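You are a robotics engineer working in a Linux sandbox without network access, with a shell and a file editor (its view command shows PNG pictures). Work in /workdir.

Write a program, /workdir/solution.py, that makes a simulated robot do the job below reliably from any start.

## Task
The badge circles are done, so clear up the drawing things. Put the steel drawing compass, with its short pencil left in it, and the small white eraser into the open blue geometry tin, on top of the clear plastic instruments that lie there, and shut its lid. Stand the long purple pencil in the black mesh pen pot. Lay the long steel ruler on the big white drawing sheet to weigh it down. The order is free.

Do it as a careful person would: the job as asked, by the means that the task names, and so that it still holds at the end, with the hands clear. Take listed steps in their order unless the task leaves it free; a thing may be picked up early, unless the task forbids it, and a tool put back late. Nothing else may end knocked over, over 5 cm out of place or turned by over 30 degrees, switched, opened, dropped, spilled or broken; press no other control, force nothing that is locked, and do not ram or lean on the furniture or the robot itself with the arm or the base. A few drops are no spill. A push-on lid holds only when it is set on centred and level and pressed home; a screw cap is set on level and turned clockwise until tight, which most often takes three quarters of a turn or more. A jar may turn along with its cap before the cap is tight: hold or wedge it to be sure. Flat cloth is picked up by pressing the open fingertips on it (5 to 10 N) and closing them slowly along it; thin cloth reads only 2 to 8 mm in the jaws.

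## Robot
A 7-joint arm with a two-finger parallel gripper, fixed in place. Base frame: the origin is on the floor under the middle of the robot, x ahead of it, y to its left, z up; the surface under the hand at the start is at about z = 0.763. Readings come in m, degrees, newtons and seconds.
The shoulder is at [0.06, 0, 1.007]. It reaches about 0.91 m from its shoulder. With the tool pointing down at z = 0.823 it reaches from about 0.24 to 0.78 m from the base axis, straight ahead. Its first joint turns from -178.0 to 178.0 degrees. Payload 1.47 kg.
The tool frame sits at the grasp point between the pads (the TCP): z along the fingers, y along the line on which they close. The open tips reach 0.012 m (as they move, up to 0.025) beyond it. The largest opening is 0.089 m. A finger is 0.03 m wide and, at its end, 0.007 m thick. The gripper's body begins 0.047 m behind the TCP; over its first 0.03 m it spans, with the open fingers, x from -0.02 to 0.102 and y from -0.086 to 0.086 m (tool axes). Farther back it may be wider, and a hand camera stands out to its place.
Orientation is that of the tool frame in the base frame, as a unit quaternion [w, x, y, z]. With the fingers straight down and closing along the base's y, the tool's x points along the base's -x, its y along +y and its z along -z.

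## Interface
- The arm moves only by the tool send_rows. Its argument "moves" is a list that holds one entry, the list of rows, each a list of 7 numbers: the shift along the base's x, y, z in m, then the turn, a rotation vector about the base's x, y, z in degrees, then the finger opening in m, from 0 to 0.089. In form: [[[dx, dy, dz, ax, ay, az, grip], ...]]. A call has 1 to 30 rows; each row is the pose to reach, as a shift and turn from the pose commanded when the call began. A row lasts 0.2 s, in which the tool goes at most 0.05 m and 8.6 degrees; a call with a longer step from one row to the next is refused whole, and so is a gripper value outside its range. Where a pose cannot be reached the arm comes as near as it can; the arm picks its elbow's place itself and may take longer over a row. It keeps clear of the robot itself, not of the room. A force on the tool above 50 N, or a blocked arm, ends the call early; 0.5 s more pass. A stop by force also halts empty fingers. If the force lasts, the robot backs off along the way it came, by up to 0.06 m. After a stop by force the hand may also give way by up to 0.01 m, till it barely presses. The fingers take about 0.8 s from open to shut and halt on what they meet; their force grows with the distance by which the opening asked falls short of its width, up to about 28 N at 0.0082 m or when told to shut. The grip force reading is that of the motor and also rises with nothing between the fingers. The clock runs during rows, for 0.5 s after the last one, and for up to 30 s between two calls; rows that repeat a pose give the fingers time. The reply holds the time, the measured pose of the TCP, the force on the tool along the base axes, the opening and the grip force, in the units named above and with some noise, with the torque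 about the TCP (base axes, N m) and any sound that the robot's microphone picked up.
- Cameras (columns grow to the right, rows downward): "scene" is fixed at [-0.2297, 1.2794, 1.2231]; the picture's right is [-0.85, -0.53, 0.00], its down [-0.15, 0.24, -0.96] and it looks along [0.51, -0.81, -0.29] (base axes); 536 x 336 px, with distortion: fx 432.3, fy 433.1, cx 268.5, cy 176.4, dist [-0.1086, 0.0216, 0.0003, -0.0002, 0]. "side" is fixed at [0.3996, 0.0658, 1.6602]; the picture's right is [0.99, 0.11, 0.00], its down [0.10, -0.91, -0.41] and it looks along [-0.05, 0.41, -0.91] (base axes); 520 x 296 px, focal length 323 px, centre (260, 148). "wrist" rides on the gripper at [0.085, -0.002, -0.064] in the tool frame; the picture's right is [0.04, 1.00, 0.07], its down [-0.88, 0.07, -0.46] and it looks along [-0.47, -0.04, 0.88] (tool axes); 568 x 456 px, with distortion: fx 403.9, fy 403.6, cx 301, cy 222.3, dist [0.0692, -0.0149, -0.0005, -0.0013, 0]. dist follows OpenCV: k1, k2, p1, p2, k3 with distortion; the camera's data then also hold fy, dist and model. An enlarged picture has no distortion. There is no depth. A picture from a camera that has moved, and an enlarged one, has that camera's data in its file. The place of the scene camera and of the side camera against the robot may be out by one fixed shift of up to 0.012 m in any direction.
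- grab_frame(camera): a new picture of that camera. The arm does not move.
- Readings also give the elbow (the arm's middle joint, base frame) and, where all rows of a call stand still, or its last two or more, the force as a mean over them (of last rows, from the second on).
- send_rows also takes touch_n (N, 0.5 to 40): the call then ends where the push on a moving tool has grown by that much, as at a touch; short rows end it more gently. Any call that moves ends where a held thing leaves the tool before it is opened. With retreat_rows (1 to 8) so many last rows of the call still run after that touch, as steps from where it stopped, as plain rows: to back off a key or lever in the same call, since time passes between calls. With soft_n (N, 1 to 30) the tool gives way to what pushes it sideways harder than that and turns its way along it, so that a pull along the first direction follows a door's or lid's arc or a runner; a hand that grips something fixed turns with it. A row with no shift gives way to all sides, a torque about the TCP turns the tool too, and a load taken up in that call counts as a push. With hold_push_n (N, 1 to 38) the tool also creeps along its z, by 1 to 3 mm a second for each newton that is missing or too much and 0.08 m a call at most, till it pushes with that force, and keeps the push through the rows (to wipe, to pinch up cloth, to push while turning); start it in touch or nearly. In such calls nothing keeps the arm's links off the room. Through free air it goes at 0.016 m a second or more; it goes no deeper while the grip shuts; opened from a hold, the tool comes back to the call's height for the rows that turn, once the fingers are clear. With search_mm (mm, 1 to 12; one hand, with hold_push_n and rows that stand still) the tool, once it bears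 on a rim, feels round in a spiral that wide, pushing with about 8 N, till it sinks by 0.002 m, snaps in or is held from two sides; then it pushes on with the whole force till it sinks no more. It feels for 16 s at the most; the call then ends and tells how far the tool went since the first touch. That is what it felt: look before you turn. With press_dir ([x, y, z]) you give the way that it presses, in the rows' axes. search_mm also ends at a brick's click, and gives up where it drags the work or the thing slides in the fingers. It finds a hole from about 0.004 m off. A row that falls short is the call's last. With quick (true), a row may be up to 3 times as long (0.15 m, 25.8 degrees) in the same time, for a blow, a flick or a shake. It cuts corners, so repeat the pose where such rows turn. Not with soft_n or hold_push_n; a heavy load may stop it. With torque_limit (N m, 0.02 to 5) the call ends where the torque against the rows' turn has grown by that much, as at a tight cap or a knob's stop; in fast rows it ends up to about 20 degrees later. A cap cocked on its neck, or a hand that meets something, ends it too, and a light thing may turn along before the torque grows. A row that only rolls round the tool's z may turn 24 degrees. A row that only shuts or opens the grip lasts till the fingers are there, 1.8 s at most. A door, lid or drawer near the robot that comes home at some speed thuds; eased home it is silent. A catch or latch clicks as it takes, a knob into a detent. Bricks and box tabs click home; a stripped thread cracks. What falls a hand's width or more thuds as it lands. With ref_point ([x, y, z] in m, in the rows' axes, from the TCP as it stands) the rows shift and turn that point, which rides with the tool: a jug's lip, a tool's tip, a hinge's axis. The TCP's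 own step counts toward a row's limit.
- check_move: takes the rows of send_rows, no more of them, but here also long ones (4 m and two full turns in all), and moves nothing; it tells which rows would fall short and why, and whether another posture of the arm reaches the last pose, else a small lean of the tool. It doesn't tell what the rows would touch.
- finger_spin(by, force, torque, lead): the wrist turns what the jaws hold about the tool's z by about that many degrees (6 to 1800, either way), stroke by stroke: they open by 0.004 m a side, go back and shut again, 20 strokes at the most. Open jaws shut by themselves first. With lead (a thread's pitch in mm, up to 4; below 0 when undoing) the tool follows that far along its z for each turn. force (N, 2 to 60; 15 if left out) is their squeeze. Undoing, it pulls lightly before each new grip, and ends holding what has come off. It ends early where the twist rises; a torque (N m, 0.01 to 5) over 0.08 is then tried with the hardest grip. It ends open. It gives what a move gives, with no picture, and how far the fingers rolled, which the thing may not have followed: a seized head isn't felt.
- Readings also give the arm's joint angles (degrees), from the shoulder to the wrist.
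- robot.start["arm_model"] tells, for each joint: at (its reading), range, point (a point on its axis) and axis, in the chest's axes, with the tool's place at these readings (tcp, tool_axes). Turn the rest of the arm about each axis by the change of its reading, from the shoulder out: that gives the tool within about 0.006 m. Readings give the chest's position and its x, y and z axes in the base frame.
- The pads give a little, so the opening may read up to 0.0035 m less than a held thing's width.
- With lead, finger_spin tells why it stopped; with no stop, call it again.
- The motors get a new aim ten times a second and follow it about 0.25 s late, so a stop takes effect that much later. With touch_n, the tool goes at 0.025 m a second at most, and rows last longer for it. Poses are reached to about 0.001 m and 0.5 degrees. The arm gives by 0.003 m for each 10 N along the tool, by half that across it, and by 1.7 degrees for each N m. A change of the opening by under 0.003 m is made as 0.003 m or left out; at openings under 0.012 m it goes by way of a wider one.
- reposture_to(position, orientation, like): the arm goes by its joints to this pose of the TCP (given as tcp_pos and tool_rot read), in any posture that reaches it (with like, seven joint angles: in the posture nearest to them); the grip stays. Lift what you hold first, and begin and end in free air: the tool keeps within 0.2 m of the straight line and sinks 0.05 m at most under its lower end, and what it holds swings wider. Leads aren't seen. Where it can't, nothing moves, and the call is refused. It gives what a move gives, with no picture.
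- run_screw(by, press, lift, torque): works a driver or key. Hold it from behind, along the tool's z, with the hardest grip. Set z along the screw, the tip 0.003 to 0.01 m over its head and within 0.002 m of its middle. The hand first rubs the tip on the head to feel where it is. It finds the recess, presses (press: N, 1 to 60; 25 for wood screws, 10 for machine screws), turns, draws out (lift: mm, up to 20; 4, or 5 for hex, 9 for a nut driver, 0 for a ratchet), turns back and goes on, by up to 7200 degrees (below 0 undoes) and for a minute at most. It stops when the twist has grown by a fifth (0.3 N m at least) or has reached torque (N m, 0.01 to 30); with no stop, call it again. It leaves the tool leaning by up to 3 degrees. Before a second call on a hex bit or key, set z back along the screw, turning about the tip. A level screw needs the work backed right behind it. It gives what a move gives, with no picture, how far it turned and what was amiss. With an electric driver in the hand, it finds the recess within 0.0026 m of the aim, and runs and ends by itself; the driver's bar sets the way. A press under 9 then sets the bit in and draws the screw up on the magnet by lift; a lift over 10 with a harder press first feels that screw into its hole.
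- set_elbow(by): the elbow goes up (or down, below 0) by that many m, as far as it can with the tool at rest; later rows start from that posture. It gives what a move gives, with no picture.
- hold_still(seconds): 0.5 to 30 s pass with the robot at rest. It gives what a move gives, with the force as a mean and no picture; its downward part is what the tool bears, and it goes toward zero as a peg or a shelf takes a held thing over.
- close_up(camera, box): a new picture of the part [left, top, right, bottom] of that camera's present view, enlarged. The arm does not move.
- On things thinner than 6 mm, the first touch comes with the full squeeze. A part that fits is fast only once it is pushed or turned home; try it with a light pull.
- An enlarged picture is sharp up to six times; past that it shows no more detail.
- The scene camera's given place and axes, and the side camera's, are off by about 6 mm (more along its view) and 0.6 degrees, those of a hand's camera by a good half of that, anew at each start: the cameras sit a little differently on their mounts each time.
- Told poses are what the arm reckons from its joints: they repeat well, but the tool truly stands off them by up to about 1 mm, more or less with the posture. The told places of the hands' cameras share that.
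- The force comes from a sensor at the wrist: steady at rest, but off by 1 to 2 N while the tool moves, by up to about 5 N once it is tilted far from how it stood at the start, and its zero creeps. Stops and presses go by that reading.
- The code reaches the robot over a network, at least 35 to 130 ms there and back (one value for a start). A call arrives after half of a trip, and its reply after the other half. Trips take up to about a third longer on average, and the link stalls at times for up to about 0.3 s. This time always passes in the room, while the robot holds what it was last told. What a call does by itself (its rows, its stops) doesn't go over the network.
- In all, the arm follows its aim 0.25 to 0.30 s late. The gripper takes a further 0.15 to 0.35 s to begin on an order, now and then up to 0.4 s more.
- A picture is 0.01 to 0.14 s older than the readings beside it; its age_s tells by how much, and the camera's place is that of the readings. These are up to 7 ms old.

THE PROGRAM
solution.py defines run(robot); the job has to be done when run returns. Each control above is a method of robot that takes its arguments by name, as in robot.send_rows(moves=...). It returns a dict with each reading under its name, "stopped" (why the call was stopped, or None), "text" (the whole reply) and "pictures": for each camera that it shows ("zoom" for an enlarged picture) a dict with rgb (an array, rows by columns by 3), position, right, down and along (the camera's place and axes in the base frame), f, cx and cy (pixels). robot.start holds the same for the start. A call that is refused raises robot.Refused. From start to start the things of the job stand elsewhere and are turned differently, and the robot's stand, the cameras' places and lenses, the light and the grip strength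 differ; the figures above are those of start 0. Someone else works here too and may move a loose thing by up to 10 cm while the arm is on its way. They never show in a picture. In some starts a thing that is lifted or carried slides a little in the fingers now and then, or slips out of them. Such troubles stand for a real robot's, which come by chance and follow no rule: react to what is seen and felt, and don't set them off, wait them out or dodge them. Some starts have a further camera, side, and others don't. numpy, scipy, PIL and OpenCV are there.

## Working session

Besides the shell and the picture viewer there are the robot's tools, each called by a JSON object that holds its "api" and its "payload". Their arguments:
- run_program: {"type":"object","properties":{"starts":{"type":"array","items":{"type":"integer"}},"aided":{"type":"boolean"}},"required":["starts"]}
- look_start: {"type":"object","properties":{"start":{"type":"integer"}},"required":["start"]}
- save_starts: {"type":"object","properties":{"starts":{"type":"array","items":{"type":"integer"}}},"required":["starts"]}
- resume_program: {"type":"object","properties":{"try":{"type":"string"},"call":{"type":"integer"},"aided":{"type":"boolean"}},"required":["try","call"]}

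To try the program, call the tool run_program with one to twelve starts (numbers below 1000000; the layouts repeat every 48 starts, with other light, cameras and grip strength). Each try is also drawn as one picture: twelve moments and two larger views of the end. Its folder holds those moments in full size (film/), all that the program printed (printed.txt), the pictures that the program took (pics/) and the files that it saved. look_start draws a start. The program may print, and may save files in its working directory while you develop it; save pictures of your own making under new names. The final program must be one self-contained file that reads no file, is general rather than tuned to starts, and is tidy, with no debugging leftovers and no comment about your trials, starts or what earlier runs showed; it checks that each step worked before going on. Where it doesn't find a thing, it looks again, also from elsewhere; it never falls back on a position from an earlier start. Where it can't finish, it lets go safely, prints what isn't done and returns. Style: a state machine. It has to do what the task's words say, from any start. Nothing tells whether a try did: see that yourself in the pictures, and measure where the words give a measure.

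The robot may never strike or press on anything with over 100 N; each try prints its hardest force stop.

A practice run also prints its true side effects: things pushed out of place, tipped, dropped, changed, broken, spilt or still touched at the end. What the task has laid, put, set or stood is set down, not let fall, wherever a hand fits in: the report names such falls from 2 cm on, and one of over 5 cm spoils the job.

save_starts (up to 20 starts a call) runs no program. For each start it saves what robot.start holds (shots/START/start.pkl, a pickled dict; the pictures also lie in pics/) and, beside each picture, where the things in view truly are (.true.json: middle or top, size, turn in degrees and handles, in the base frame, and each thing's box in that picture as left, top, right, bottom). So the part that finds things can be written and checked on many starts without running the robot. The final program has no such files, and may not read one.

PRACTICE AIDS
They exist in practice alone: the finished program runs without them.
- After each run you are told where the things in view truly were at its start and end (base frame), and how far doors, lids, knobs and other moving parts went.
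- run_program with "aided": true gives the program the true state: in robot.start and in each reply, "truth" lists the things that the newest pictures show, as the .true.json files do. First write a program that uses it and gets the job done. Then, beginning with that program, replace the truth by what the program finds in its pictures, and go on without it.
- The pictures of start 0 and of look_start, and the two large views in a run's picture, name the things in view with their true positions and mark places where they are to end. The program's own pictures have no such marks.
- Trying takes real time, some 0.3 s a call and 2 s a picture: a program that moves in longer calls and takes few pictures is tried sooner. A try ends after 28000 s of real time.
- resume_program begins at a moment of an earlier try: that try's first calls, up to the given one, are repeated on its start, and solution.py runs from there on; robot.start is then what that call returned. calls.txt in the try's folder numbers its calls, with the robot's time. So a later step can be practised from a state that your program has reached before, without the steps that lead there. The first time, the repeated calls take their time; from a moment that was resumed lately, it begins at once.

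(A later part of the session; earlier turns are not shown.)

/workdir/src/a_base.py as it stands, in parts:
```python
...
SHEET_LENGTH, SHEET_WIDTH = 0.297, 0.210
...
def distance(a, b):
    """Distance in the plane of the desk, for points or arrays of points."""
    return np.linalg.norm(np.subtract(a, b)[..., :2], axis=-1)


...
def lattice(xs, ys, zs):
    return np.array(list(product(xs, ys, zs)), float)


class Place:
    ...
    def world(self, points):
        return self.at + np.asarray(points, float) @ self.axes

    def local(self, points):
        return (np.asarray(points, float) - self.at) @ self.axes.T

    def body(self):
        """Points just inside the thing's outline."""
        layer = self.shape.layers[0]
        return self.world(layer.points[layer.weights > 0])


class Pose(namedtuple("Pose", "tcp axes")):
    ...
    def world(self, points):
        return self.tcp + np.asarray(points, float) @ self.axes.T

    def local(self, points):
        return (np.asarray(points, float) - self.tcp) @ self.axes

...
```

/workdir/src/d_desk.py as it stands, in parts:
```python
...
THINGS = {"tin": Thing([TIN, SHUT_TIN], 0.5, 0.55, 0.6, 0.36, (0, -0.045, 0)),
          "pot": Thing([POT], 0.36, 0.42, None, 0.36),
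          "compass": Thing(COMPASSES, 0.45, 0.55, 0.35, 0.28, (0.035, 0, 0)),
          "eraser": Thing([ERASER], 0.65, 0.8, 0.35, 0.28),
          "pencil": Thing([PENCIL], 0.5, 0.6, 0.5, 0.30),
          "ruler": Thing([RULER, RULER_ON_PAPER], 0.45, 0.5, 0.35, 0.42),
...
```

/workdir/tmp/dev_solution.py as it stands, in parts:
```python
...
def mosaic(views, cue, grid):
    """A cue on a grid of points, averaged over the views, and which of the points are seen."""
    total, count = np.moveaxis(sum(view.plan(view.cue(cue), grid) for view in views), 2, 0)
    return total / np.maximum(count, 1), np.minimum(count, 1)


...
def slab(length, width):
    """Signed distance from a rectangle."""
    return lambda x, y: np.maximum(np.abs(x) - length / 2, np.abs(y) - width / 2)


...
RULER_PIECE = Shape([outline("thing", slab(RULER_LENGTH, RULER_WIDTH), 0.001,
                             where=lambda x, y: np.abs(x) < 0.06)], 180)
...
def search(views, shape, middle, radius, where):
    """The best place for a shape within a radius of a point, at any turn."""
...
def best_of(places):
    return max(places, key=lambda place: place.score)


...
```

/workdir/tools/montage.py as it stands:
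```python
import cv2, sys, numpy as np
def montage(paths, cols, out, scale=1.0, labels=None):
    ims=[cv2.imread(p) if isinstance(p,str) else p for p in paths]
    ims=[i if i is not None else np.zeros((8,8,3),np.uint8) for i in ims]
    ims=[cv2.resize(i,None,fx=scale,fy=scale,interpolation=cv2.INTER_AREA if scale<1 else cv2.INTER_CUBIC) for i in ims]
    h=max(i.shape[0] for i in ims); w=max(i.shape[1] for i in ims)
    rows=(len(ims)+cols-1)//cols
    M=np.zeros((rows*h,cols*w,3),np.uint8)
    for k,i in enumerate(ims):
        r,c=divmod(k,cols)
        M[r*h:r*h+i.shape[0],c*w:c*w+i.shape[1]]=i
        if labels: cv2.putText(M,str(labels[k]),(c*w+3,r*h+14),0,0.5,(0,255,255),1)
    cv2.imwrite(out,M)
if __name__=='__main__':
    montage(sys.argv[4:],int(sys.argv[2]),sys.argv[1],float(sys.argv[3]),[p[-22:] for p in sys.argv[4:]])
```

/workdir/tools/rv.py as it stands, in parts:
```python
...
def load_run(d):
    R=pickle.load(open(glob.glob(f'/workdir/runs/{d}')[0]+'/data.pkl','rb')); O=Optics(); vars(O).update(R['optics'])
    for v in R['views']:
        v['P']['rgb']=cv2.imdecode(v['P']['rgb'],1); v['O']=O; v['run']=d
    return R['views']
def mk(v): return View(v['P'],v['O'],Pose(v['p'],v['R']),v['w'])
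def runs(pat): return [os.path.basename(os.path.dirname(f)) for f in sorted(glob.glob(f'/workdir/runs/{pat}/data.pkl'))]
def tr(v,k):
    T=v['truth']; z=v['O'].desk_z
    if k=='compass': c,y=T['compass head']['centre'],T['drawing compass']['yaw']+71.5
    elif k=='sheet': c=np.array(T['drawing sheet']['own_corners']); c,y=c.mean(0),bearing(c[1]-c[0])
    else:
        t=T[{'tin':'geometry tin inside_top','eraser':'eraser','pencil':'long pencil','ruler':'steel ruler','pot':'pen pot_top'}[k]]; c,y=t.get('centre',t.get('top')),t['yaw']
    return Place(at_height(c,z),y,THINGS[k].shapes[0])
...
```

View /workdir/runs/035_start159/film.png

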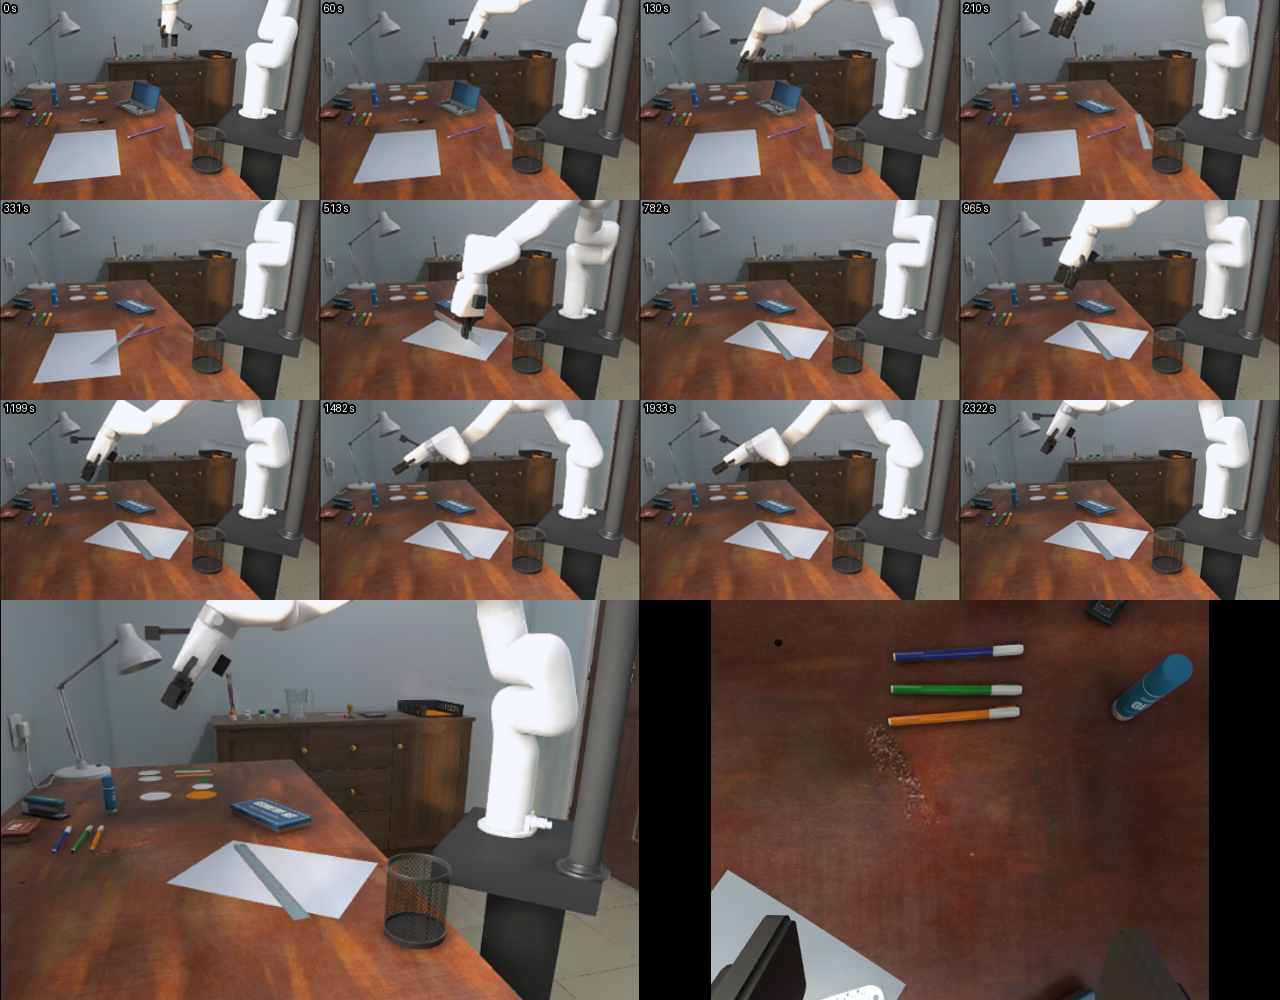

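View /workdir/runs/035_start162/film.png

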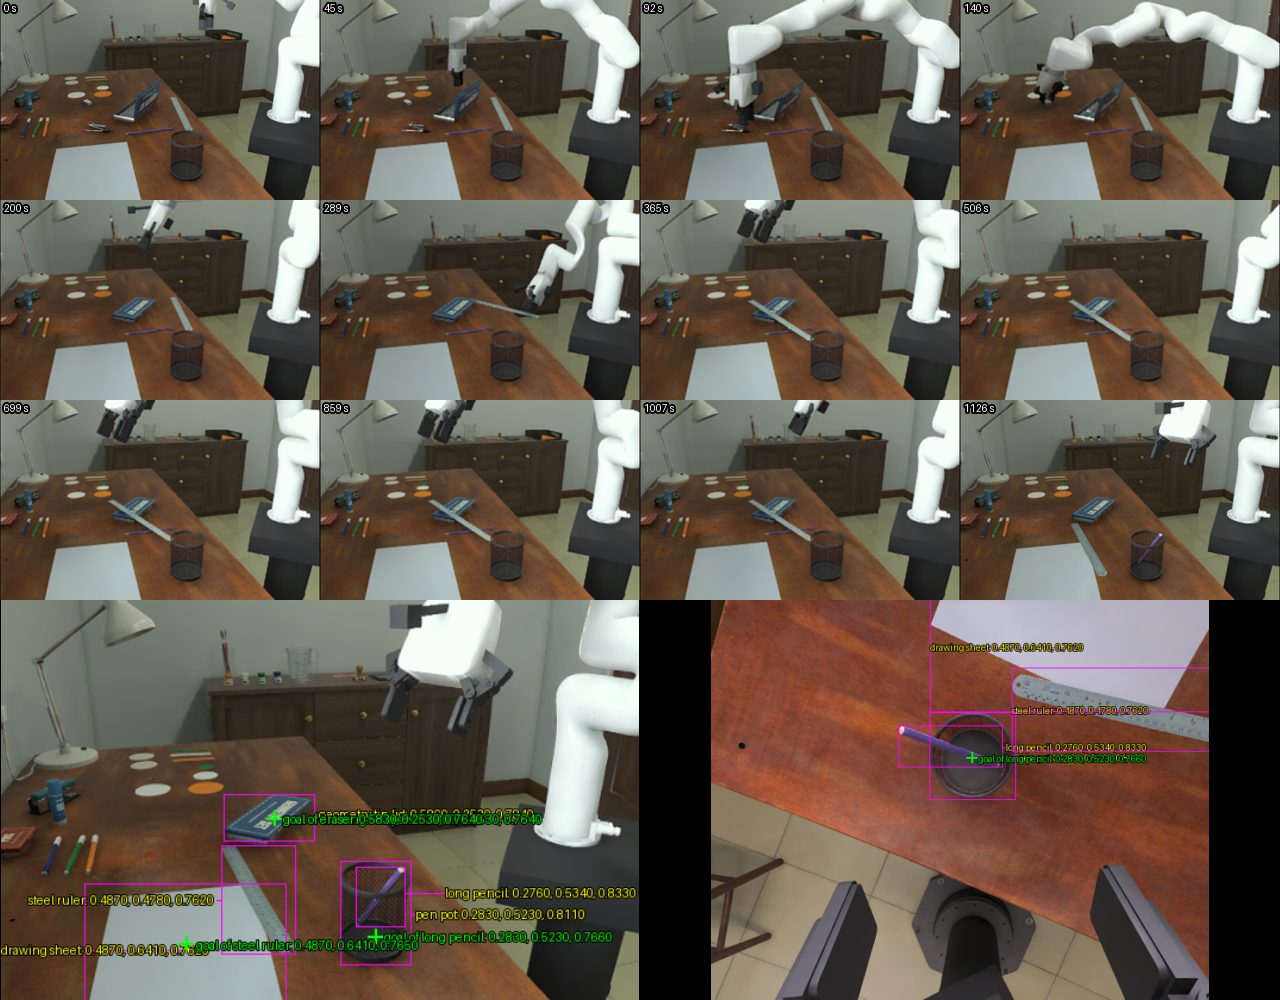

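View /workdir/runs/035_start167/film.png

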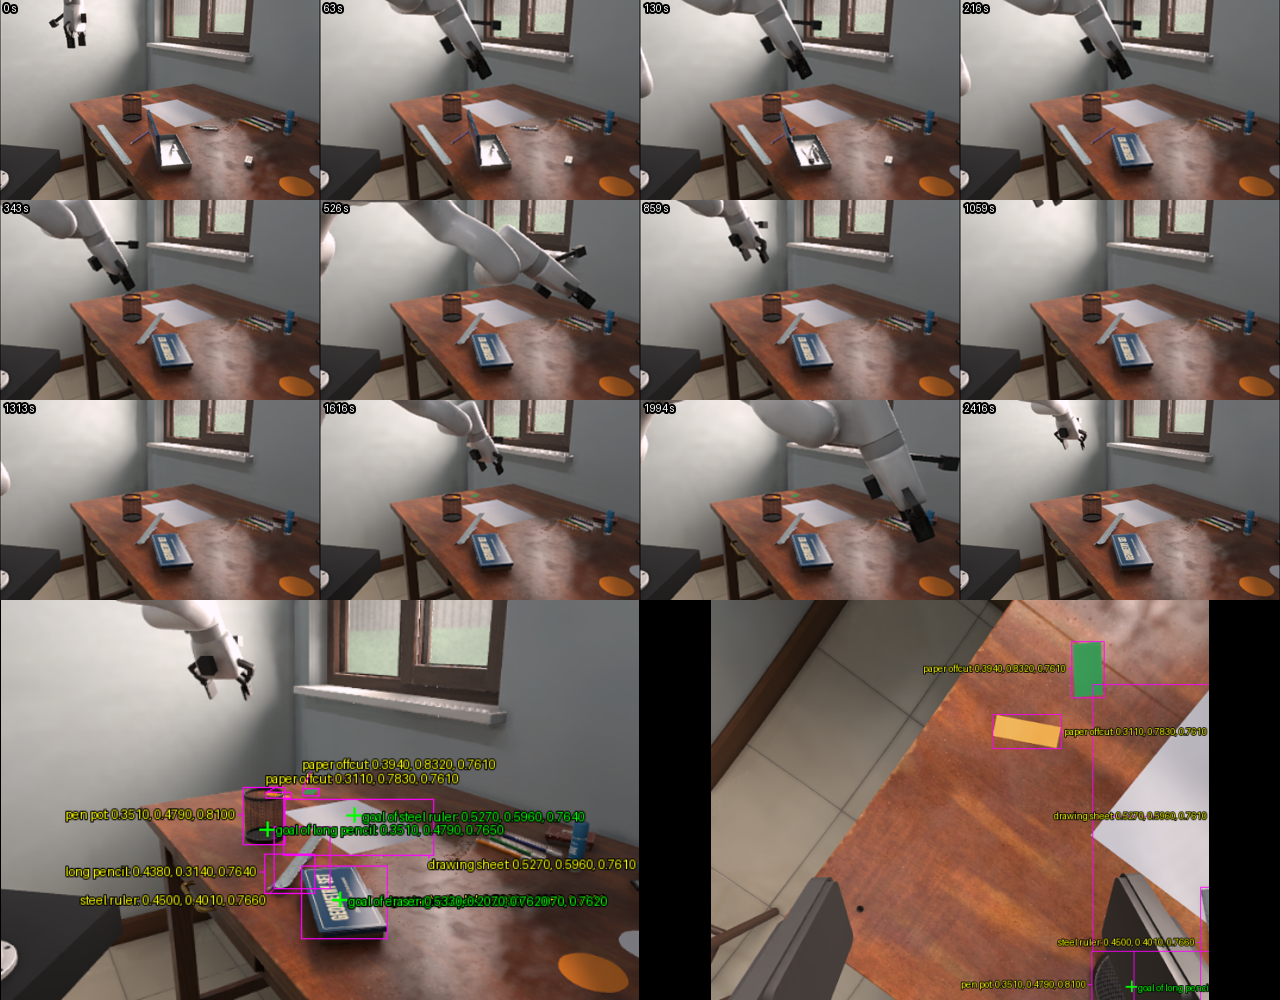

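```bash
cd /workdir; ls tools; cat tools/rv.py; cat tools/slides.py; cat tools/rep.sh; cat tools/ed.py
```

```text
cal1.py
ch.py
col.py
conf.py
data.py
ed.py
ev.py
jut.py
kin.py
layout.py
montage.py
onsheet.py
pl.py
pot1.py
rep.sh
rv.py
shut.py
slide.py
slides.py
summ.py
vt.py
walk2.py
walks.py
"""views of a dev run"""
import pickle,glob,sys,os
sys.path.insert(0,'/workdir/tools')
from montage import montage
for f in sorted(glob.glob('/workdir/src/[a-e]_*.py')): exec(open(f).read())
np.set_printoptions(precision=3,suppress=True,linewidth=190)
def load_run(d):
    R=pickle.load(open(glob.glob(f'/workdir/runs/{d}')[0]+'/data.pkl','rb')); O=Optics(); vars(O).update(R['optics'])
    for v in R['views']:
        v['P']['rgb']=cv2.imdecode(v['P']['rgb'],1); v['O']=O; v['run']=d
    return R['views']
def mk(v): return View(v['P'],v['O'],Pose(v['p'],v['R']),v['w'])
def runs(pat): return [os.path.basename(os.path.dirname(f)) for f in sorted(glob.glob(f'/workdir/runs/{pat}/data.pkl'))]
def tr(v,k):
    T=v['truth']; z=v['O'].desk_z
    if k=='compass': c,y=T['compass head']['centre'],T['drawing compass']['yaw']+71.5
    elif k=='sheet': c=np.array(T['drawing sheet']['own_corners']); c,y=c.mean(0),bearing(c[1]-c[0])
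    else:
        t=T[{'tin':'geometry tin inside_top','eraser':'eraser','pencil':'long pencil','ruler':'steel ruler','pot':'pen pot_top'}[k]]; c,y=t.get('centre',t.get('top')),t['yaw']
    return Place(at_height(c,z),y,THINGS[k].shapes[0])
def bgr(v): return np.ascontiguousarray(v['P']['rgb'][...,::-1])
def cueim(V,c): return cv2.cvtColor((V.cue(c)[...,0]*127+128).astype(np.uint8),cv2.COLOR_GRAY2BGR)
if __name__=='__main__':
    V=load_run(sys.argv[1])
    if len(sys.argv)==2: print([(v['n'],v['tag'],v['sub']) for v in V])
    else:
        ims=[];lab=[]
        for a in sys.argv[2:]:
            n,*c=a.split(':'); v=min(V,key=lambda v:abs(v['n']-int(n))); ims.append(cueim(mk(v),c[0]) if c else bgr(v)); lab.append(f"{v['n']} {v['tag']} {v['sub']}")
        montage(ims,min(3,len(ims)),'/workdir/tmp/m.png',0.85 if len(ims)>2 else 1,lab)
import glob,re,sys,numpy as np
for f in sorted(sum((glob.glob(f'/workdir/runs/{p}_*/log.txt') for p in sys.argv[1:]),[])):
    chore=None; prev=None; st=''
    for l in open(f):
        m=re.search(r'STATE (\S+) (\S+)',l)
        if m:
            st=m[1]
            if m[1]=='choose': prev=None
            chore=m[2]
        m=re.search(r'in hand \[(.*?)\](OLD)?',l)
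        if m and not m[2]:
            w=float(re.search(r' w (\S+)',l)[1]); h=np.array(m[1].split(),float)
            if prev is not None and np.linalg.norm(h-prev[0])>3.5 and w<w0+0.003: print(f.split('/')[-2],l[:12],st,chore,prev[0],'->',h,w0,w,re.search(r'send_rows (\S+ \S*)',l)[1])
            if prev is None: w0=w
            prev=(h,w)
#!/bin/bash
# short report of dev runs: tools/rep.sh 016
for d in /workdir/runs/$1_*; do echo "== $(basename $d) $(grep END $d/log.txt | sed 's/END {[^}]*}//' | tr -d \')"; grep 'MOVED\|PRINT' $d/log.txt | grep -v 'MOVED steel ruler \[[ -]*0.0\?0\?[0-9]* *[ -]*0.0\?0\?[0-9]* *[ -]*0.0[01][0-9]* *\]\|paper\|sketch\|pen cap\|safety' | cut -c1-170 | head -${2:-8}; done
def edit(path,*pairs):
    s=open('/workdir/'+path).read()
    for p in pairs:
        if len(p)==2:
            assert s.count(p[0])==1,(s.count(p[0]),p[0]); s=s.replace(*p)
        else:
            assert s.count(p[0])==1,(s.count(p[0]),p[0]); a=s.index(p[0]); b=s.index(p[1],a+1) if p[1] else len(s); s=s[:a]+p[2]+s[b:]
    open('/workdir/'+path,'w').write(s)
```

```bash
cd /workdir && cat tools/onsheet.py; cat > tools/onsheet2.py <<'E'
import sys; sys.path.insert(0,'/workdir/tools')
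from rv import *
from multiprocessing import Pool
def one(r):
    out=[]
    V=load_run(r); carried=False
    for v in V:
        if v['tag'] in('pick_ruler',): carried=True
        if v['tag']!='look_at_sheet' or not carried: continue
        try: sheet=tr(v,'sheet'); ru=tr(v,'ruler')
        except KeyError: continue
        view=mk(v)
        off=lambda P:slab(SHEET_LENGTH,SHEET_WIDTH)(*sheet.local(P).T[:2])
        piece=search([view],RULER_PIECE,sheet.at,0.06,lambda g:True)
        line=piece.world(lattice(np.arange(-0.3,0.3,0.001),[0],[0]))
        steel=mosaic([view],'steel',line[None])[0][0]>0
        th,seen=mosaic([view],'thing',line[None]); on=off(line)<0
        full=best_of(search([view],s,sheet.at,0.13,lambda g:True) for s in THINGS['ruler'].shapes)
        out.append(f"{r} {v['n']} {str(v['sub'])[:6]} true on {np.mean(off(ru.body())<0):.2f} d {distance(ru.at,sheet.at):.3f} | piece {piece.score:.2f} lat {abs(piece.local(sheet.at)[1]):.3f} over {0.001*np.count_nonzero(steel&~on):.3f} cover {0.001*np.count_nonzero((th[0]>0)&on):.3f}/{0.001*on.sum():.3f} | full {full.score:.2f} err {distance(full.at,ru.at)*1000:.0f} on {np.mean(off(full.body())<0):.2f}")
    return out
if __name__=='__main__':
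    R=sum((runs(p) for p in sys.argv[1:]),[])
    with Pool(8) as p:
        for o in p.imap(one,R):
            for l in o: print(l)
E
nproc; time python3 tools/onsheet2.py '035*'
```

```text
import sys; sys.path.insert(0,'/workdir/tools')
from rv import *
ims=[]
for r in runs(sys.argv[1]):
    V=load_run(r); out=[]
    for v in [v for v in V if v['sub']=='locate sheet'][:1]+[v for v in V if v['sub']=='locate sheet'][-1:]:
        W=mk(v); s=tr(v,'sheet'); p=search([W],RULER,s.at,0.07); out.append(f"{p.score:.2f} err {distance(p.at,tr(v,'ruler').at)*1000:.0f}")
    grid=s.world(desk_grid(UP*0,0.18,0.001))[50:310]
    ims+=[W.plan(bgr(v),grid)]
    print(r,out)
montage(ims[:20],4,'/workdir/tmp/m.png',0.8)
2
035_start156 177 locate true on 0.13 d 0.216 | piece 0.02 lat 0.026 over 0.000 cover 0.003/0.234 | full 0.22 err 240 on 0.90
035_start156 180 locate true on 0.13 d 0.216 | piece 0.13 lat 0.048 over 0.000 cover 0.000/0.216 | full 0.22 err 241 on 0.92
035_start156 183 locate true on 0.13 d 0.216 | piece 0.05 lat 0.083 over 0.035 cover 0.002/0.220 | full 0.16 err 343 on 0.61
035_start156 219 locate true on 0.00 d 0.292 | piece 0.02 lat 0.002 over 0.000 cover 0.003/0.265 | full 0.23 err 299 on 0.82
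035_start156 223 locate true on 0.00 d 0.292 | piece 0.12 lat 0.047 over 0.000 cover 0.000/0.216 | full 0.22 err 333 on 0.89
035_start156 227 locate true on 0.00 d 0.292 | piece 0.04 lat 0.017 over 0.000 cover 0.021/0.292 | full 0.19 err 300 on 0.84
035_start156 268 locate true on 0.00 d 0.737 | piece 0.05 lat 0.092 over 0.000 cover 0.002/0.205 | full 0.23 err 709 on 0.81
035_start156 272 locate true on 0.00 d 0.737 | piece 0.13 lat 0.048 over 0.000 cover 0.000/0.216 | full 0.22 err 775 on 0.92
035_start156 276 locate true on 0.00 d 0.737 | piece 0.05 lat 0.067 over 0.000 cover 0.009/0.241 | full 0.19 err 709 on 0.78
035_start156 315 locate true on 0.00 d 0.737 | piece 0.05 lat 0.092 over 0.000 cover 0.002/0.204 | full 0.23 err 709 on 0.81
035_start156 318 locate true on 0.00 d 0.737 | piece 0.13 lat 0.047 over 0.000 cover 0.000/0.216 | full 0.22 err 792 on 0.91
035_start156 321 locate true on 0.00 d 0.737 | piece 0.04 lat 0.013 over 0.000 cover 0.013/0.281 | full 0.20 err 709 on 0.78
035_start156 359 locate true on 0.99 d 0.013 | piece 0.86 lat 0.012 over 0.000 cover 0.179/0.333 | full 0.52 err 14 on 0.99
035_start157 176 locate true on 0.15 d 0.210 | piece 0.18 lat 0.049 over 0.000 cover 0.042/0.257 | full 0.78 err 1 on 0.13
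035_start157 180 locate true on 0.15 d 0.210 | piece 0.19 lat 0.050 over 0.009 cover 0.044/0.257 | full 0.40 err 131 on 0.52
035_start157 183 locate true on 0.15 d 0.210 | piece 0.19 lat 0.044 over 0.000 cover 0.047/0.271 | full 0.66 err 1 on 0.13
035_start157 226 locate true on 0.00 d 0.340 | piece 0.00 lat 0.005 over 0.000 cover 0.000/0.224 | full 0.21 err 248 on 0.92
035_start157 229 locate true on 0.00 d 0.340 | piece 0.15 lat 0.049 over 0.000 cover 0.000/0.217 | full 0.20 err 219 on 0.41
035_start157 232 locate true on 0.00 d 0.340 | piece 0.19 lat 0.053 over 0.000 cover 0.000/0.226 | full 0.17 err 458 on 0.34
035_start157 268 locate true on 0.98 d 0.016 | piece 0.74 lat 0.016 over 0.001 cover 0.280/0.337 | full 0.54 err 18 on 0.99
035_start158 179 locate true on 0.29 d 0.158 | piece 0.11 lat 0.012 over 0.010 cover 0.032/0.290 | full 0.75 err 0 on 0.28
035_start158 183 locate true on 0.29 d 0.158 | piece 0.11 lat 0.014 over 0.005 cover 0.032/0.284 | full 0.42 err 95 on 0.54
035_start158 186 locate true on 0.29 d 0.158 | piece 0.11 lat 0.010 over 0.000 cover 0.027/0.296 | full 0.70 err 1 on 0.28
035_start158 224 locate true on 0.00 d 0.246 | piece 0.82 lat 0.104 over 0.243 cover 0.000/0.150 | full 0.52 err 77 on 0.19
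035_start158 227 locate true on 0.00 d 0.246 | piece 0.09 lat 0.048 over 0.000 cover 0.000/0.213 | full 0.31 err 190 on 0.45
035_start158 230 locate true on 0.00 d 0.246 | piece 0.13 lat 0.077 over 0.027 cover 0.000/0.203 | full 0.43 err 120 on 0.33
035_start158 269 locate true on 0.00 d 0.353 | piece 0.00 lat 0.010 over 0.000 cover 0.000/0.227 | full 0.21 err 259 on 0.80
035_start158 272 locate true on 0.00 d 0.353 | piece 0.09 lat 0.049 over 0.000 cover 0.000/0.213 | full 0.21 err 445 on 0.84
035_start158 275 locate true on 0.00 d 0.353 | piece 0.00 lat 0.007 over 0.000 cover 0.000/0.226 | full 0.16 err 446 on 0.83
035_start158 311 locate true on 0.00 d 0.353 | piece 0.00 lat 0.011 over 0.000 cover 0.000/0.225 | full 0.21 err 259 on 0.81
035_start158 314 locate true on 0.00 d 0.353 | piece 0.09 lat 0.047 over 0.000 cover 0.000/0.215 | full 0.20 err 445 on 0.84
035_start158 317 locate true on 0.00 d 0.353 | piece 0.00 lat 0.011 over 0.000 cover 0.000/0.228 | full 0.16 err 261 on 0.78
035_start158 353 locate true on 0.98 d 0.017 | piece 0.86 lat 0.017 over 0.002 cover 0.273/0.334 | full 0.59 err 16 on 1.00
035_start159 171 locate true on 0.39 d 0.134 | piece 0.11 lat 0.036 over 0.000 cover 0.040/0.258 | full 0.44 err 15 on 0.41
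035_start159 175 locate true on 0.39 d 0.134 | piece 0.15 lat 0.059 over 0.021 cover 0.017/0.238 | full 0.28 err 50 on 0.91
035_start159 180 locate true on 0.39 d 0.134 | piece 0.12 lat 0.028 over 0.000 cover 0.034/0.280 | full 0.60 err 2 on 0.38
035_start159 217 locate true on 0.41 d 0.131 | piece 0.13 lat 0.061 over 0.000 cover 0.002/0.247 | full 0.47 err 17 on 0.45
035_start159 220 locate true on 0.41 d 0.131 | piece 0.13 lat 0.007 over 0.000 cover 0.039/0.248 | full 0.25 err 48 on 0.90
035_start159 223 locate true on 0.41 d 0.131 | piece 0.14 lat 0.012 over 0.000 cover 0.035/0.263 | full 0.48 err 16 on 0.44
035_start159 264 locate true on 0.00 d 0.132 | piece 0.01 lat 0.058 over 0.000 cover 0.002/0.228 | full 0.18 err 226 on 0.83
035_start159 267 locate true on 0.00 d 0.132 | piece 0.24 lat 0.069 over 0.000 cover 0.000/0.224 | full 0.23 err 225 on 0.85
035_start159 270 locate true on 0.00 d 0.132 | piece 0.01 lat 0.041 over 0.007 cover 0.008/0.233 | full 0.25 err 39 on 0.82
035_start159 273 locate true on 0.00 d 0.132 | piece 0.14 lat 0.040 over 0.000 cover 0.000/0.279 | full 0.20 err 42 on 0.76
035_start159 276 locate true on 0.00 d 0.132 | piece 0.01 lat 0.040 over 0.000 cover 0.000/0.232 | full 0.21 err 112 on 0.73
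035_start159 313 locate true on 0.00 d 0.132 | piece 0.85 lat 0.015 over 0.013 cover 0.279/0.320 | full 0.51 err 151 on 0.90
035_start160 182 locate true on 0.08 d 0.204 | piece 0.02 lat 0.041 over 0.000 cover 0.003/0.245 | full 0.26 err 115 on 0.92
035_start160 185 locate true on 0.08 d 0.204 | piece 0.12 lat 0.073 over 0.000 cover 0.000/0.213 | full 0.36 err 140 on 0.26
035_start160 188 locate true on 0.08 d 0.204 | piece 0.02 lat 0.024 over 0.032 cover 0.007/0.225 | full 0.23 err 115 on 0.92
035_start160 228 locate true on 0.00 d 0.357 | piece 0.19 lat 0.092 over 0.001 cover 0.041/0.297 | full 0.24 err 265 on 0.90
035_start160 231 locate true on 0.00 d 0.357 | piece 0.12 lat 0.071 over 0.000 cover 0.000/0.213 | full 0.24 err 449 on 0.92
035_start160 234 locate true on 0.00 d 0.357 | piece 0.02 lat 0.050 over 0.013 cover 0.014/0.263 | full 0.20 err 267 on 0.92
035_start160 270 locate true on 0.97 d 0.015 | piece 0.84 lat 0.014 over 0.000 cover 0.185/0.332 | full 0.52 err 16 on 0.99
035_start161 181 locate true on 0.00 d 0.254 | piece 0.00 lat 0.003 over 0.000 cover 0.000/0.228 | full 0.21 err 337 on 0.84
035_start161 184 locate true on 0.00 d 0.254 | piece 0.12 lat 0.051 over 0.000 cover 0.000/0.213 | full 0.21 err 343 on 0.92
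035_start161 187 locate true on 0.00 d 0.254 | piece 0.18 lat 0.060 over 0.027 cover 0.000/0.223 | full 0.16 err 180 on 0.78
035_start161 226 locate true on 0.00 d 0.306 | piece 0.00 lat 0.001 over 0.000 cover 0.000/0.213 | full 0.21 err 347 on 0.87
035_start161 229 locate true on 0.00 d 0.306 | piece 0.13 lat 0.046 over 0.000 cover 0.000/0.212 | full 0.22 err 347 on 0.91
035_start161 232 locate true on 0.00 d 0.306 | piece 0.00 lat 0.035 over 0.000 cover 0.000/0.221 | full 0.16 err 186 on 0.60
035_start161 293 locate true on 0.00 d 0.420 | piece 0.00 lat 0.001 over 0.000 cover 0.000/0.214 | full 0.21 err 492 on 0.87
035_start161 296 locate true on 0.00 d 0.420 | piece 0.12 lat 0.049 over 0.000 cover 0.000/0.212 | full 0.22 err 503 on 0.89
035_start161 299 locate true on 0.00 d 0.420 | piece 0.18 lat 0.057 over 0.000 cover 0.000/0.222 | full 0.17 err 357 on 0.81
035_start161 340 locate true on 1.00 d 0.002 | piece 0.84 lat 0.002 over 0.003 cover 0.324/0.349 | full 0.66 err 14 on 0.99
035_start162 179 locate true on 0.00 d 0.304 | piece 0.00 lat 0.040 over 0.000 cover 0.000/0.241 | full 0.22 err 354 on 0.91
035_start162 182 locate true on 0.00 d 0.304 | piece 0.10 lat 0.044 over 0.000 cover 0.000/0.215 | full 0.18 err 355 on 0.89
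035_start162 185 locate true on 0.00 d 0.304 | piece 0.00 lat 0.035 over 0.000 cover 0.000/0.228 | full 0.22 err 354 on 0.90
035_start162 217 locate true on 0.00 d 0.304 | piece 0.00 lat 0.020 over 0.000 cover 0.000/0.235 | full 0.22 err 354 on 0.90
035_start162 220 locate true on 0.00 d 0.304 | piece 0.10 lat 0.044 over 0.000 cover 0.000/0.214 | full 0.18 err 355 on 0.89
035_start162 223 locate true on 0.00 d 0.304 | piece 0.00 lat 0.021 over 0.000 cover 0.000/0.231 | full 0.22 err 354 on 0.91
035_start162 256 locate true on 0.00 d 0.304 | piece 0.00 lat 0.044 over 0.004 cover 0.000/0.228 | full 0.22 err 354 on 0.90
035_start162 259 locate true on 0.00 d 0.304 | piece 0.10 lat 0.042 over 0.000 cover 0.000/0.215 | full 0.17 err 260 on 0.71
035_start162 262 locate true on 0.00 d 0.304 | piece 0.00 lat 0.021 over 0.000 cover 0.000/0.229 | full 0.22 err 354 on 0.91
035_start162 294 locate true on 0.00 d 0.304 | piece 0.00 lat 0.025 over 0.000 cover 0.000/0.226 | full 0.22 err 354 on 0.91
035_start162 297 locate true on 0.00 d 0.304 | piece 0.10 lat 0.043 over 0.000 cover 0.000/0.215 | full 0.18 err 355 on 0.89
035_start162 300 locate true on 0.00 d 0.304 | piece 0.00 lat 0.039 over 0.000 cover 0.000/0.226 | full 0.22 err 354 on 0.90
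035_start162 332 locate true on 0.00 d 0.304 | piece 0.00 lat 0.044 over 0.000 cover 0.000/0.241 | full 0.22 err 354 on 0.91
035_start162 335 locate true on 0.00 d 0.304 | piece 0.10 lat 0.045 over 0.000 cover 0.000/0.215 | full 0.17 err 260 on 0.72
035_start162 338 locate true on 0.00 d 0.304 | piece 0.00 lat 0.041 over 0.001 cover 0.011/0.258 | full 0.22 err 354 on 0.91
035_start162 371 locate true on 0.00 d 0.304 | piece 0.00 lat 0.041 over 0.001 cover 0.000/0.234 | full 0.22 err 354 on 0.90
035_start162 374 locate true on 0.00 d 0.304 | piece 0.10 lat 0.047 over 0.000 cover 0.000/0.214 | full 0.18 err 355 on 0.90
035_start162 377 locate true on 0.00 d 0.304 | piece 0.00 lat 0.022 over 0.000 cover 0.000/0.228 | full 0.22 err 353 on 0.91
035_start162 409 locate true on 0.00 d 0.304 | piece 0.00 lat 0.038 over 0.000 cover 0.000/0.230 | full 0.22 err 354 on 0.90
035_start162 412 locate true on 0.00 d 0.304 | piece 0.10 lat 0.045 over 0.000 cover 0.000/0.214 | full 0.17 err 260 on 0.72
035_start162 415 locate true on 0.00 d 0.304 | piece 0.00 lat 0.047 over 0.002 cover 0.015/0.259 | full 0.22 err 354 on 0.90
035_start162 447 locate true on 0.00 d 0.304 | piece 0.00 lat 0.042 over 0.002 cover 0.000/0.233 | full 0.22 err 354 on 0.91
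035_start162 450 locate true on 0.00 d 0.304 | piece 0.10 lat 0.042 over 0.000 cover 0.000/0.214 | full 0.18 err 354 on 0.90
035_start162 453 locate true on 0.00 d 0.304 | piece 0.00 lat 0.005 over 0.000 cover 0.000/0.229 | full 0.22 err 353 on 0.91
035_start162 486 locate true on 0.00 d 0.304 | piece 0.00 lat 0.034 over 0.000 cover 0.000/0.226 | full 0.22 err 354 on 0.91
035_start162 489 locate true on 0.00 d 0.304 | piece 0.10 lat 0.045 over 0.000 cover 0.000/0.215 | full 0.18 err 355 on 0.89
035_start162 492 locate true on 0.00 d 0.304 | piece 0.00 lat 0.040 over 0.001 cover 0.009/0.259 | full 0.22 err 353 on 0.91
035_start162 524 locate true on 0.00 d 0.304 | piece 0.00 lat 0.044 over 0.002 cover 0.000/0.235 | full 0.22 err 354 on 0.90
035_start162 527 locate true on 0.00 d 0.304 | piece 0.11 lat 0.044 over 0.000 cover 0.000/0.214 | full 0.18 err 355 on 0.89
035_start162 530 locate true on 0.00 d 0.304 | piece 0.00 lat 0.035 over 0.001 cover 0.006/0.260 | full 0.22 err 353 on 0.91
035_start162 562 locate true on 0.00 d 0.304 | piece 0.00 lat 0.041 over 0.001 cover 0.012/0.263 | full 0.22 err 354 on 0.90
035_start162 565 locate true on 0.00 d 0.304 | piece 0.10 lat 0.043 over 0.000 cover 0.000/0.214 | full 0.18 err 354 on 0.90
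035_start162 568 locate true on 0.00 d 0.304 | piece 0.00 lat 0.000 over 0.000 cover 0.000/0.225 | full 0.22 err 354 on 0.90
035_start162 601 locate true on 0.00 d 0.304 | piece 0.00 lat 0.017 over 0.000 cover 0.000/0.231 | full 0.22 err 354 on 0.91
035_start162 604 locate true on 0.00 d 0.304 | piece 0.11 lat 0.047 over 0.000 cover 0.000/0.214 | full 0.19 err 354 on 0.90
035_start162 607 locate true on 0.00 d 0.304 | piece 0.00 lat 0.000 over 0.000 cover 0.000/0.225 | full 0.22 err 354 on 0.90
035_start162 639 locate true on 0.00 d 0.304 | piece 0.00 lat 0.037 over 0.000 cover 0.000/0.230 | full 0.22 err 354 on 0.90
035_start162 642 locate true on 0.00 d 0.304 | piece 0.09 lat 0.043 over 0.000 cover 0.000/0.214 | full 0.17 err 260 on 0.73
035_start162 645 locate true on 0.00 d 0.304 | piece 0.00 lat 0.035 over 0.002 cover 0.007/0.261 | full 0.22 err 353 on 0.91
035_start162 677 locate true on 0.00 d 0.304 | piece 0.00 lat 0.038 over 0.000 cover 0.000/0.234 | full 0.22 err 354 on 0.90
035_start162 680 locate true on 0.00 d 0.304 | piece 0.10 lat 0.046 over 0.000 cover 0.000/0.214 | full 0.18 err 355 on 0.89
035_start162 683 locate true on 0.00 d 0.304 | piece 0.00 lat 0.049 over 0.011 cover 0.020/0.262 | full 0.22 err 354 on 0.90
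035_start163 180 locate true on 0.28 d 0.158 | piece 0.11 lat 0.034 over 0.010 cover 0.040/0.231 | full 0.40 err 62 on 0.46
035_start163 183 locate true on 0.28 d 0.158 | piece 0.10 lat 0.030 over 0.000 cover 0.039/0.216 | full 0.50 err 57 on 0.44
035_start163 186 locate true on 0.28 d 0.158 | piece 0.07 lat 0.024 over 0.003 cover 0.006/0.247 | full 0.32 err 120 on 0.50
035_start163 227 locate true on 0.00 d 0.239 | piece 0.77 lat 0.091 over 0.162 cover 0.000/0.171 | full 0.29 err 136 on 0.42
035_start163 230 locate true on 0.00 d 0.239 | piece 0.11 lat 0.063 over 0.000 cover 0.000/0.214 | full 0.41 err 148 on 0.45
035_start163 233 locate true on 0.00 d 0.239 | piece 0.72 lat 0.090 over 0.110 cover 0.000/0.172 | full 0.24 err 211 on 0.51
035_start163 275 locate true on 0.00 d 0.400 | piece 0.01 lat 0.060 over 0.017 cover 0.000/0.236 | full 0.28 err 441 on 0.50
035_start163 278 locate true on 0.00 d 0.400 | piece 0.12 lat 0.063 over 0.000 cover 0.000/0.214 | full 0.19 err 328 on 0.91
035_start163 281 locate true on 0.00 d 0.400 | piece 0.01 lat 0.041 over 0.014 cover 0.000/0.279 | full 0.28 err 441 on 0.53
035_start163 318 locate true on 0.97 d 0.016 | piece 0.42 lat 0.017 over 0.005 cover 0.027/0.327 | full 0.34 err 17 on 0.98
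035_start164 182 locate true on 0.21 d 0.184 | piece 0.10 lat 0.083 over 0.037 cover 0.000/0.192 | full 0.21 err 217 on 0.87
035_start164 185 locate true on 0.21 d 0.184 | piece 0.15 lat 0.073 over 0.000 cover 0.003/0.219 | full 0.21 err 219 on 0.83
035_start164 188 locate true on 0.21 d 0.184 | piece 0.02 lat 0.042 over 0.036 cover 0.010/0.275 | full 0.18 err 195 on 0.84
035_start164 224 locate true on 0.00 d 0.251 | piece 0.00 lat 0.041 over 0.000 cover 0.000/0.241 | full 0.21 err 249 on 0.87
035_start164 227 locate true on 0.00 d 0.251 | piece 0.13 lat 0.075 over 0.018 cover 0.000/0.213 | full 0.17 err 285 on 0.81
035_start164 230 locate true on 0.00 d 0.251 | piece 0.00 lat 0.020 over 0.036 cover 0.004/0.286 | full 0.20 err 232 on 0.30
035_start164 271 locate true on 0.00 d 0.730 | piece 0.00 lat 0.001 over 0.000 cover 0.000/0.230 | full 0.21 err 701 on 0.86
035_start164 274 locate true on 0.00 d 0.730 | piece 0.15 lat 0.073 over 0.000 cover 0.000/0.215 | full 0.17 err 682 on 0.87
035_start164 277 locate true on 0.00 d 0.730 | piece 0.00 lat 0.032 over 0.008 cover 0.011/0.291 | full 0.21 err 681 on 0.88
035_start164 298 locate true on 0.00 d 0.772 | piece 0.00 lat 0.039 over 0.000 cover 0.000/0.229 | full 0.21 err 754 on 0.87
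035_start164 301 locate true on 0.00 d 0.772 | piece 0.15 lat 0.074 over 0.000 cover 0.000/0.217 | full 0.17 err 802 on 0.81
035_start164 304 locate true on 0.00 d 0.772 | piece 0.00 lat 0.027 over 0.008 cover 0.015/0.304 | full 0.20 err 754 on 0.88
035_start164 347 locate true on 0.00 d 0.780 | piece 0.00 lat 0.027 over 0.010 cover 0.019/0.300 | full 0.21 err 754 on 0.88
035_start164 350 locate true on 0.00 d 0.780 | piece 0.15 lat 0.074 over 0.000 cover 0.002/0.217 | full 0.17 err 814 on 0.85
035_start164 353 locate true on 0.00 d 0.780 | piece 0.00 lat 0.025 over 0.000 cover 0.000/0.241 | full 0.21 err 734 on 0.87
035_start164 393 locate true on 0.00 d 0.782 | piece 0.00 lat 0.026 over 0.000 cover 0.000/0.224 | full 0.22 err 816 on 0.84
035_start164 396 locate true on 0.00 d 0.782 | piece 0.15 lat 0.074 over 0.000 cover 0.001/0.217 | full 0.17 err 817 on 0.83
035_start164 399 locate true on 0.00 d 0.782 | piece 0.00 lat 0.028 over 0.008 cover 0.020/0.301 | full 0.20 err 757 on 0.89
035_start164 437 locate true on 0.99 d 0.010 | piece 0.79 lat 0.011 over 0.000 cover 0.236/0.332 | full 0.51 err 12 on 0.99
035_start165 190 locate true on 0.42 d 0.121 | piece 0.06 lat 0.009 over 0.018 cover 0.012/0.210 | full 0.67 err 0 on 0.41
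035_start165 193 locate true on 0.42 d 0.121 | piece 0.15 lat 0.067 over 0.000 cover 0.021/0.223 | full 0.57 err 20 on 0.46
035_start165 196 locate true on 0.42 d 0.121 | piece 0.04 lat 0.034 over 0.037 cover 0.010/0.218 | full 0.66 err 0 on 0.42
035_start165 238 locate true on 0.05 d 0.209 | piece 0.09 lat 0.024 over 0.008 cover 0.008/0.256 | full 0.63 err 16 on 0.01
035_start165 241 locate true on 0.05 d 0.209 | piece 0.05 lat 0.003 over 0.008 cover 0.007/0.229 | full 0.38 err 153 on 0.36
035_start165 244 locate true on 0.05 d 0.209 | piece 0.10 lat 0.023 over 0.015 cover 0.007/0.254 | full 0.52 err 33 on 0.13
035_start165 288 locate true on 0.00 d 0.367 | piece 0.00 lat 0.028 over 0.000 cover 0.000/0.227 | full 0.21 err 274 on 0.92
035_start165 291 locate true on 0.00 d 0.367 | piece 0.16 lat 0.075 over 0.000 cover 0.000/0.218 | full 0.21 err 460 on 0.84
035_start165 294 locate true on 0.00 d 0.367 | piece 0.00 lat 0.033 over 0.000 cover 0.000/0.230 | full 0.16 err 460 on 0.81
035_start165 332 locate true on 0.00 d 0.363 | piece 0.00 lat 0.017 over 0.000 cover 0.000/0.225 | full 0.20 err 271 on 0.90
035_start165 335 locate true on 0.00 d 0.363 | piece 0.16 lat 0.072 over 0.000 cover 0.000/0.219 | full 0.21 err 457 on 0.82
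035_start165 338 locate true on 0.00 d 0.363 | piece 0.00 lat 0.017 over 0.000 cover 0.000/0.234 | full 0.17 err 457 on 0.81
035_start165 374 locate true on 0.98 d 0.016 | piece 0.81 lat 0.016 over 0.000 cover 0.249/0.335 | full 0.52 err 16 on 1.00
035_start166 172 locate true on 0.56 d 0.118 | piece 0.83 lat 0.030 over 0.132 cover 0.151/0.298 | full 0.72 err 0 on 0.54
035_start166 175 locate true on 0.56 d 0.118 | piece 0.87 lat 0.030 over 0.000 cover 0.142/0.298 | full 0.36 err 1 on 0.54
035_start167 178 locate true on 0.18 d 0.209 | piece 0.78 lat 0.056 over 0.239 cover 0.024/0.237 | full 0.50 err 25 on 0.24
035_start167 181 locate true on 0.18 d 0.209 | piece 0.49 lat 0.055 over 0.070 cover 0.036/0.249 | full 0.22 err 132 on 0.92
real	1m11.894s
user	2m8.672s
sys	0m1.309s
```

```bash
cd /workdir && cat > tools/onsheet2.py <<'E'
import sys; sys.path.insert(0,'/workdir/tools')
from rv import *
from multiprocessing import Pool
def one(r):
    out=[]
    V=load_run(r); carried=False; laid=False
    for v in V:
        if v['tag'] in('pick_ruler',): carried=True; laid=False
        if v['tag']=='lay_ruler': laid=True
        if v['tag']!='look_at_sheet' or not carried: continue
        try: sheet=tr(v,'sheet'); ru=tr(v,'ruler')
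        except KeyError: continue
        view=mk(v)
        off=lambda P:slab(SHEET_LENGTH,SHEET_WIDTH)(*sheet.local(P).T[:2])
        piece=search([view],RULER_PIECE,sheet.at,0.06,lambda g:True)
        line=piece.world(lattice(np.arange(-0.3,0.3,0.001),[0],[0]))
        steel=mosaic([view],'steel',line[None])[0][0]>0
        on=off(line)<0
        out.append((r,v['n'],laid,np.mean(off(ru.body())<0),piece.score,piece.seen,abs(piece.local(sheet.at)[1]),0.001*np.count_nonzero(steel&~on),abs(ru.local(piece.at)[1])))
    return out
if __name__=='__main__':
    R=sum((runs(p) for p in sys.argv[1:]),[])
    with Pool(2) as p: A=sum(p.map(one,R),[])
    pickle.dump(A,open('/workdir/tmp/onsheet.pkl','wb'))
    f=lambda a:' '.join(f'{x:.2f}' if isinstance(x,(float,np.floating)) else str(x) for x in a)
    P=sorted([a for a in A if a[3]>0.8],key=lambda a:a[4]); N=sorted([a for a in A if a[3]<0.8 and a[8]>0.01],key=lambda a:-a[4])
    print(len(P),len(N)); print('lowest positives'); [print(f(a)) for a in P[:10]]
    print('min seen',min(a[5] for a in P),'max over',max(a[7] for a in P),'max lat',max(a[6] for a in P))
    print('highest negatives'); [print(f(a)) for a in N[:10]]
    print('highest negatives, seen'); [print(f(a)) for a in [a for a in N if a[5]>0.95][:8]]
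E
time python3 tools/onsheet2.py '02[3-7]*' '03[015]*'
```

```text
88 477
lowest positives
025_start78 179 True 0.99 0.14 1.00 0.01 0.00 0.00
025_start78 182 True 0.99 0.41 1.00 0.01 0.00 0.00
026_start97 192 True 0.98 0.42 1.00 0.01 0.00 0.00
035_start163 318 True 0.97 0.42 1.00 0.02 0.01 0.00
024_start68 198 True 0.99 0.47 1.00 0.01 0.00 0.00
025_start69 184 False 0.82 0.50 1.00 0.03 0.04 0.00
031_start150 273 True 0.98 0.54 1.00 0.01 0.00 0.00
027_start109 191 True 0.98 0.56 1.00 0.02 0.00 0.00
030_start127 192 True 1.00 0.59 1.00 0.01 0.00 0.00
024_start72 184 True 0.99 0.61 1.00 0.01 0.00 0.00
min seen 0.9999999999999999 max over 0.044 max lat 0.033032619008657
highest negatives
035_start159 313 True 0.00 0.85 1.00 0.02 0.01 0.15
031_start144 1179 False 0.54 0.27 1.00 0.06 0.02 0.08
035_start159 267 False 0.00 0.24 0.24 0.07 0.00 0.07
031_start144 890 False 0.54 0.24 0.24 0.05 0.00 0.15
031_start144 505 False 0.54 0.24 0.24 0.04 0.00 0.15
031_start144 499 False 0.54 0.24 0.24 0.01 0.00 0.12
031_start144 1040 False 0.54 0.24 0.24 0.01 0.00 0.12
031_start144 808 False 0.54 0.24 0.24 0.01 0.00 0.12
031_start144 343 False 0.54 0.24 0.24 0.01 0.00 0.12
031_start144 577 False 0.54 0.24 0.24 0.01 0.00 0.12
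highest negatives, seen
035_start159 313 True 0.00 0.85 1.00 0.02 0.01 0.15
031_start144 1179 False 0.54 0.27 1.00 0.06 0.02 0.08
026_start104 205 False 0.00 0.21 1.00 0.09 0.00 0.53
031_start154 184 False 0.00 0.21 1.00 0.09 0.00 0.25
031_start144 770 False 0.54 0.20 1.00 0.05 0.04 0.08
031_start144 383 False 0.54 0.19 1.00 0.05 0.04 0.08
035_start157 180 False 0.15 0.19 1.00 0.05 0.01 0.02
031_start144 605 False 0.54 0.19 1.00 0.05 0.04 0.08
real	1m1.915s
user	1m37.721s
sys	0m3.223s
```

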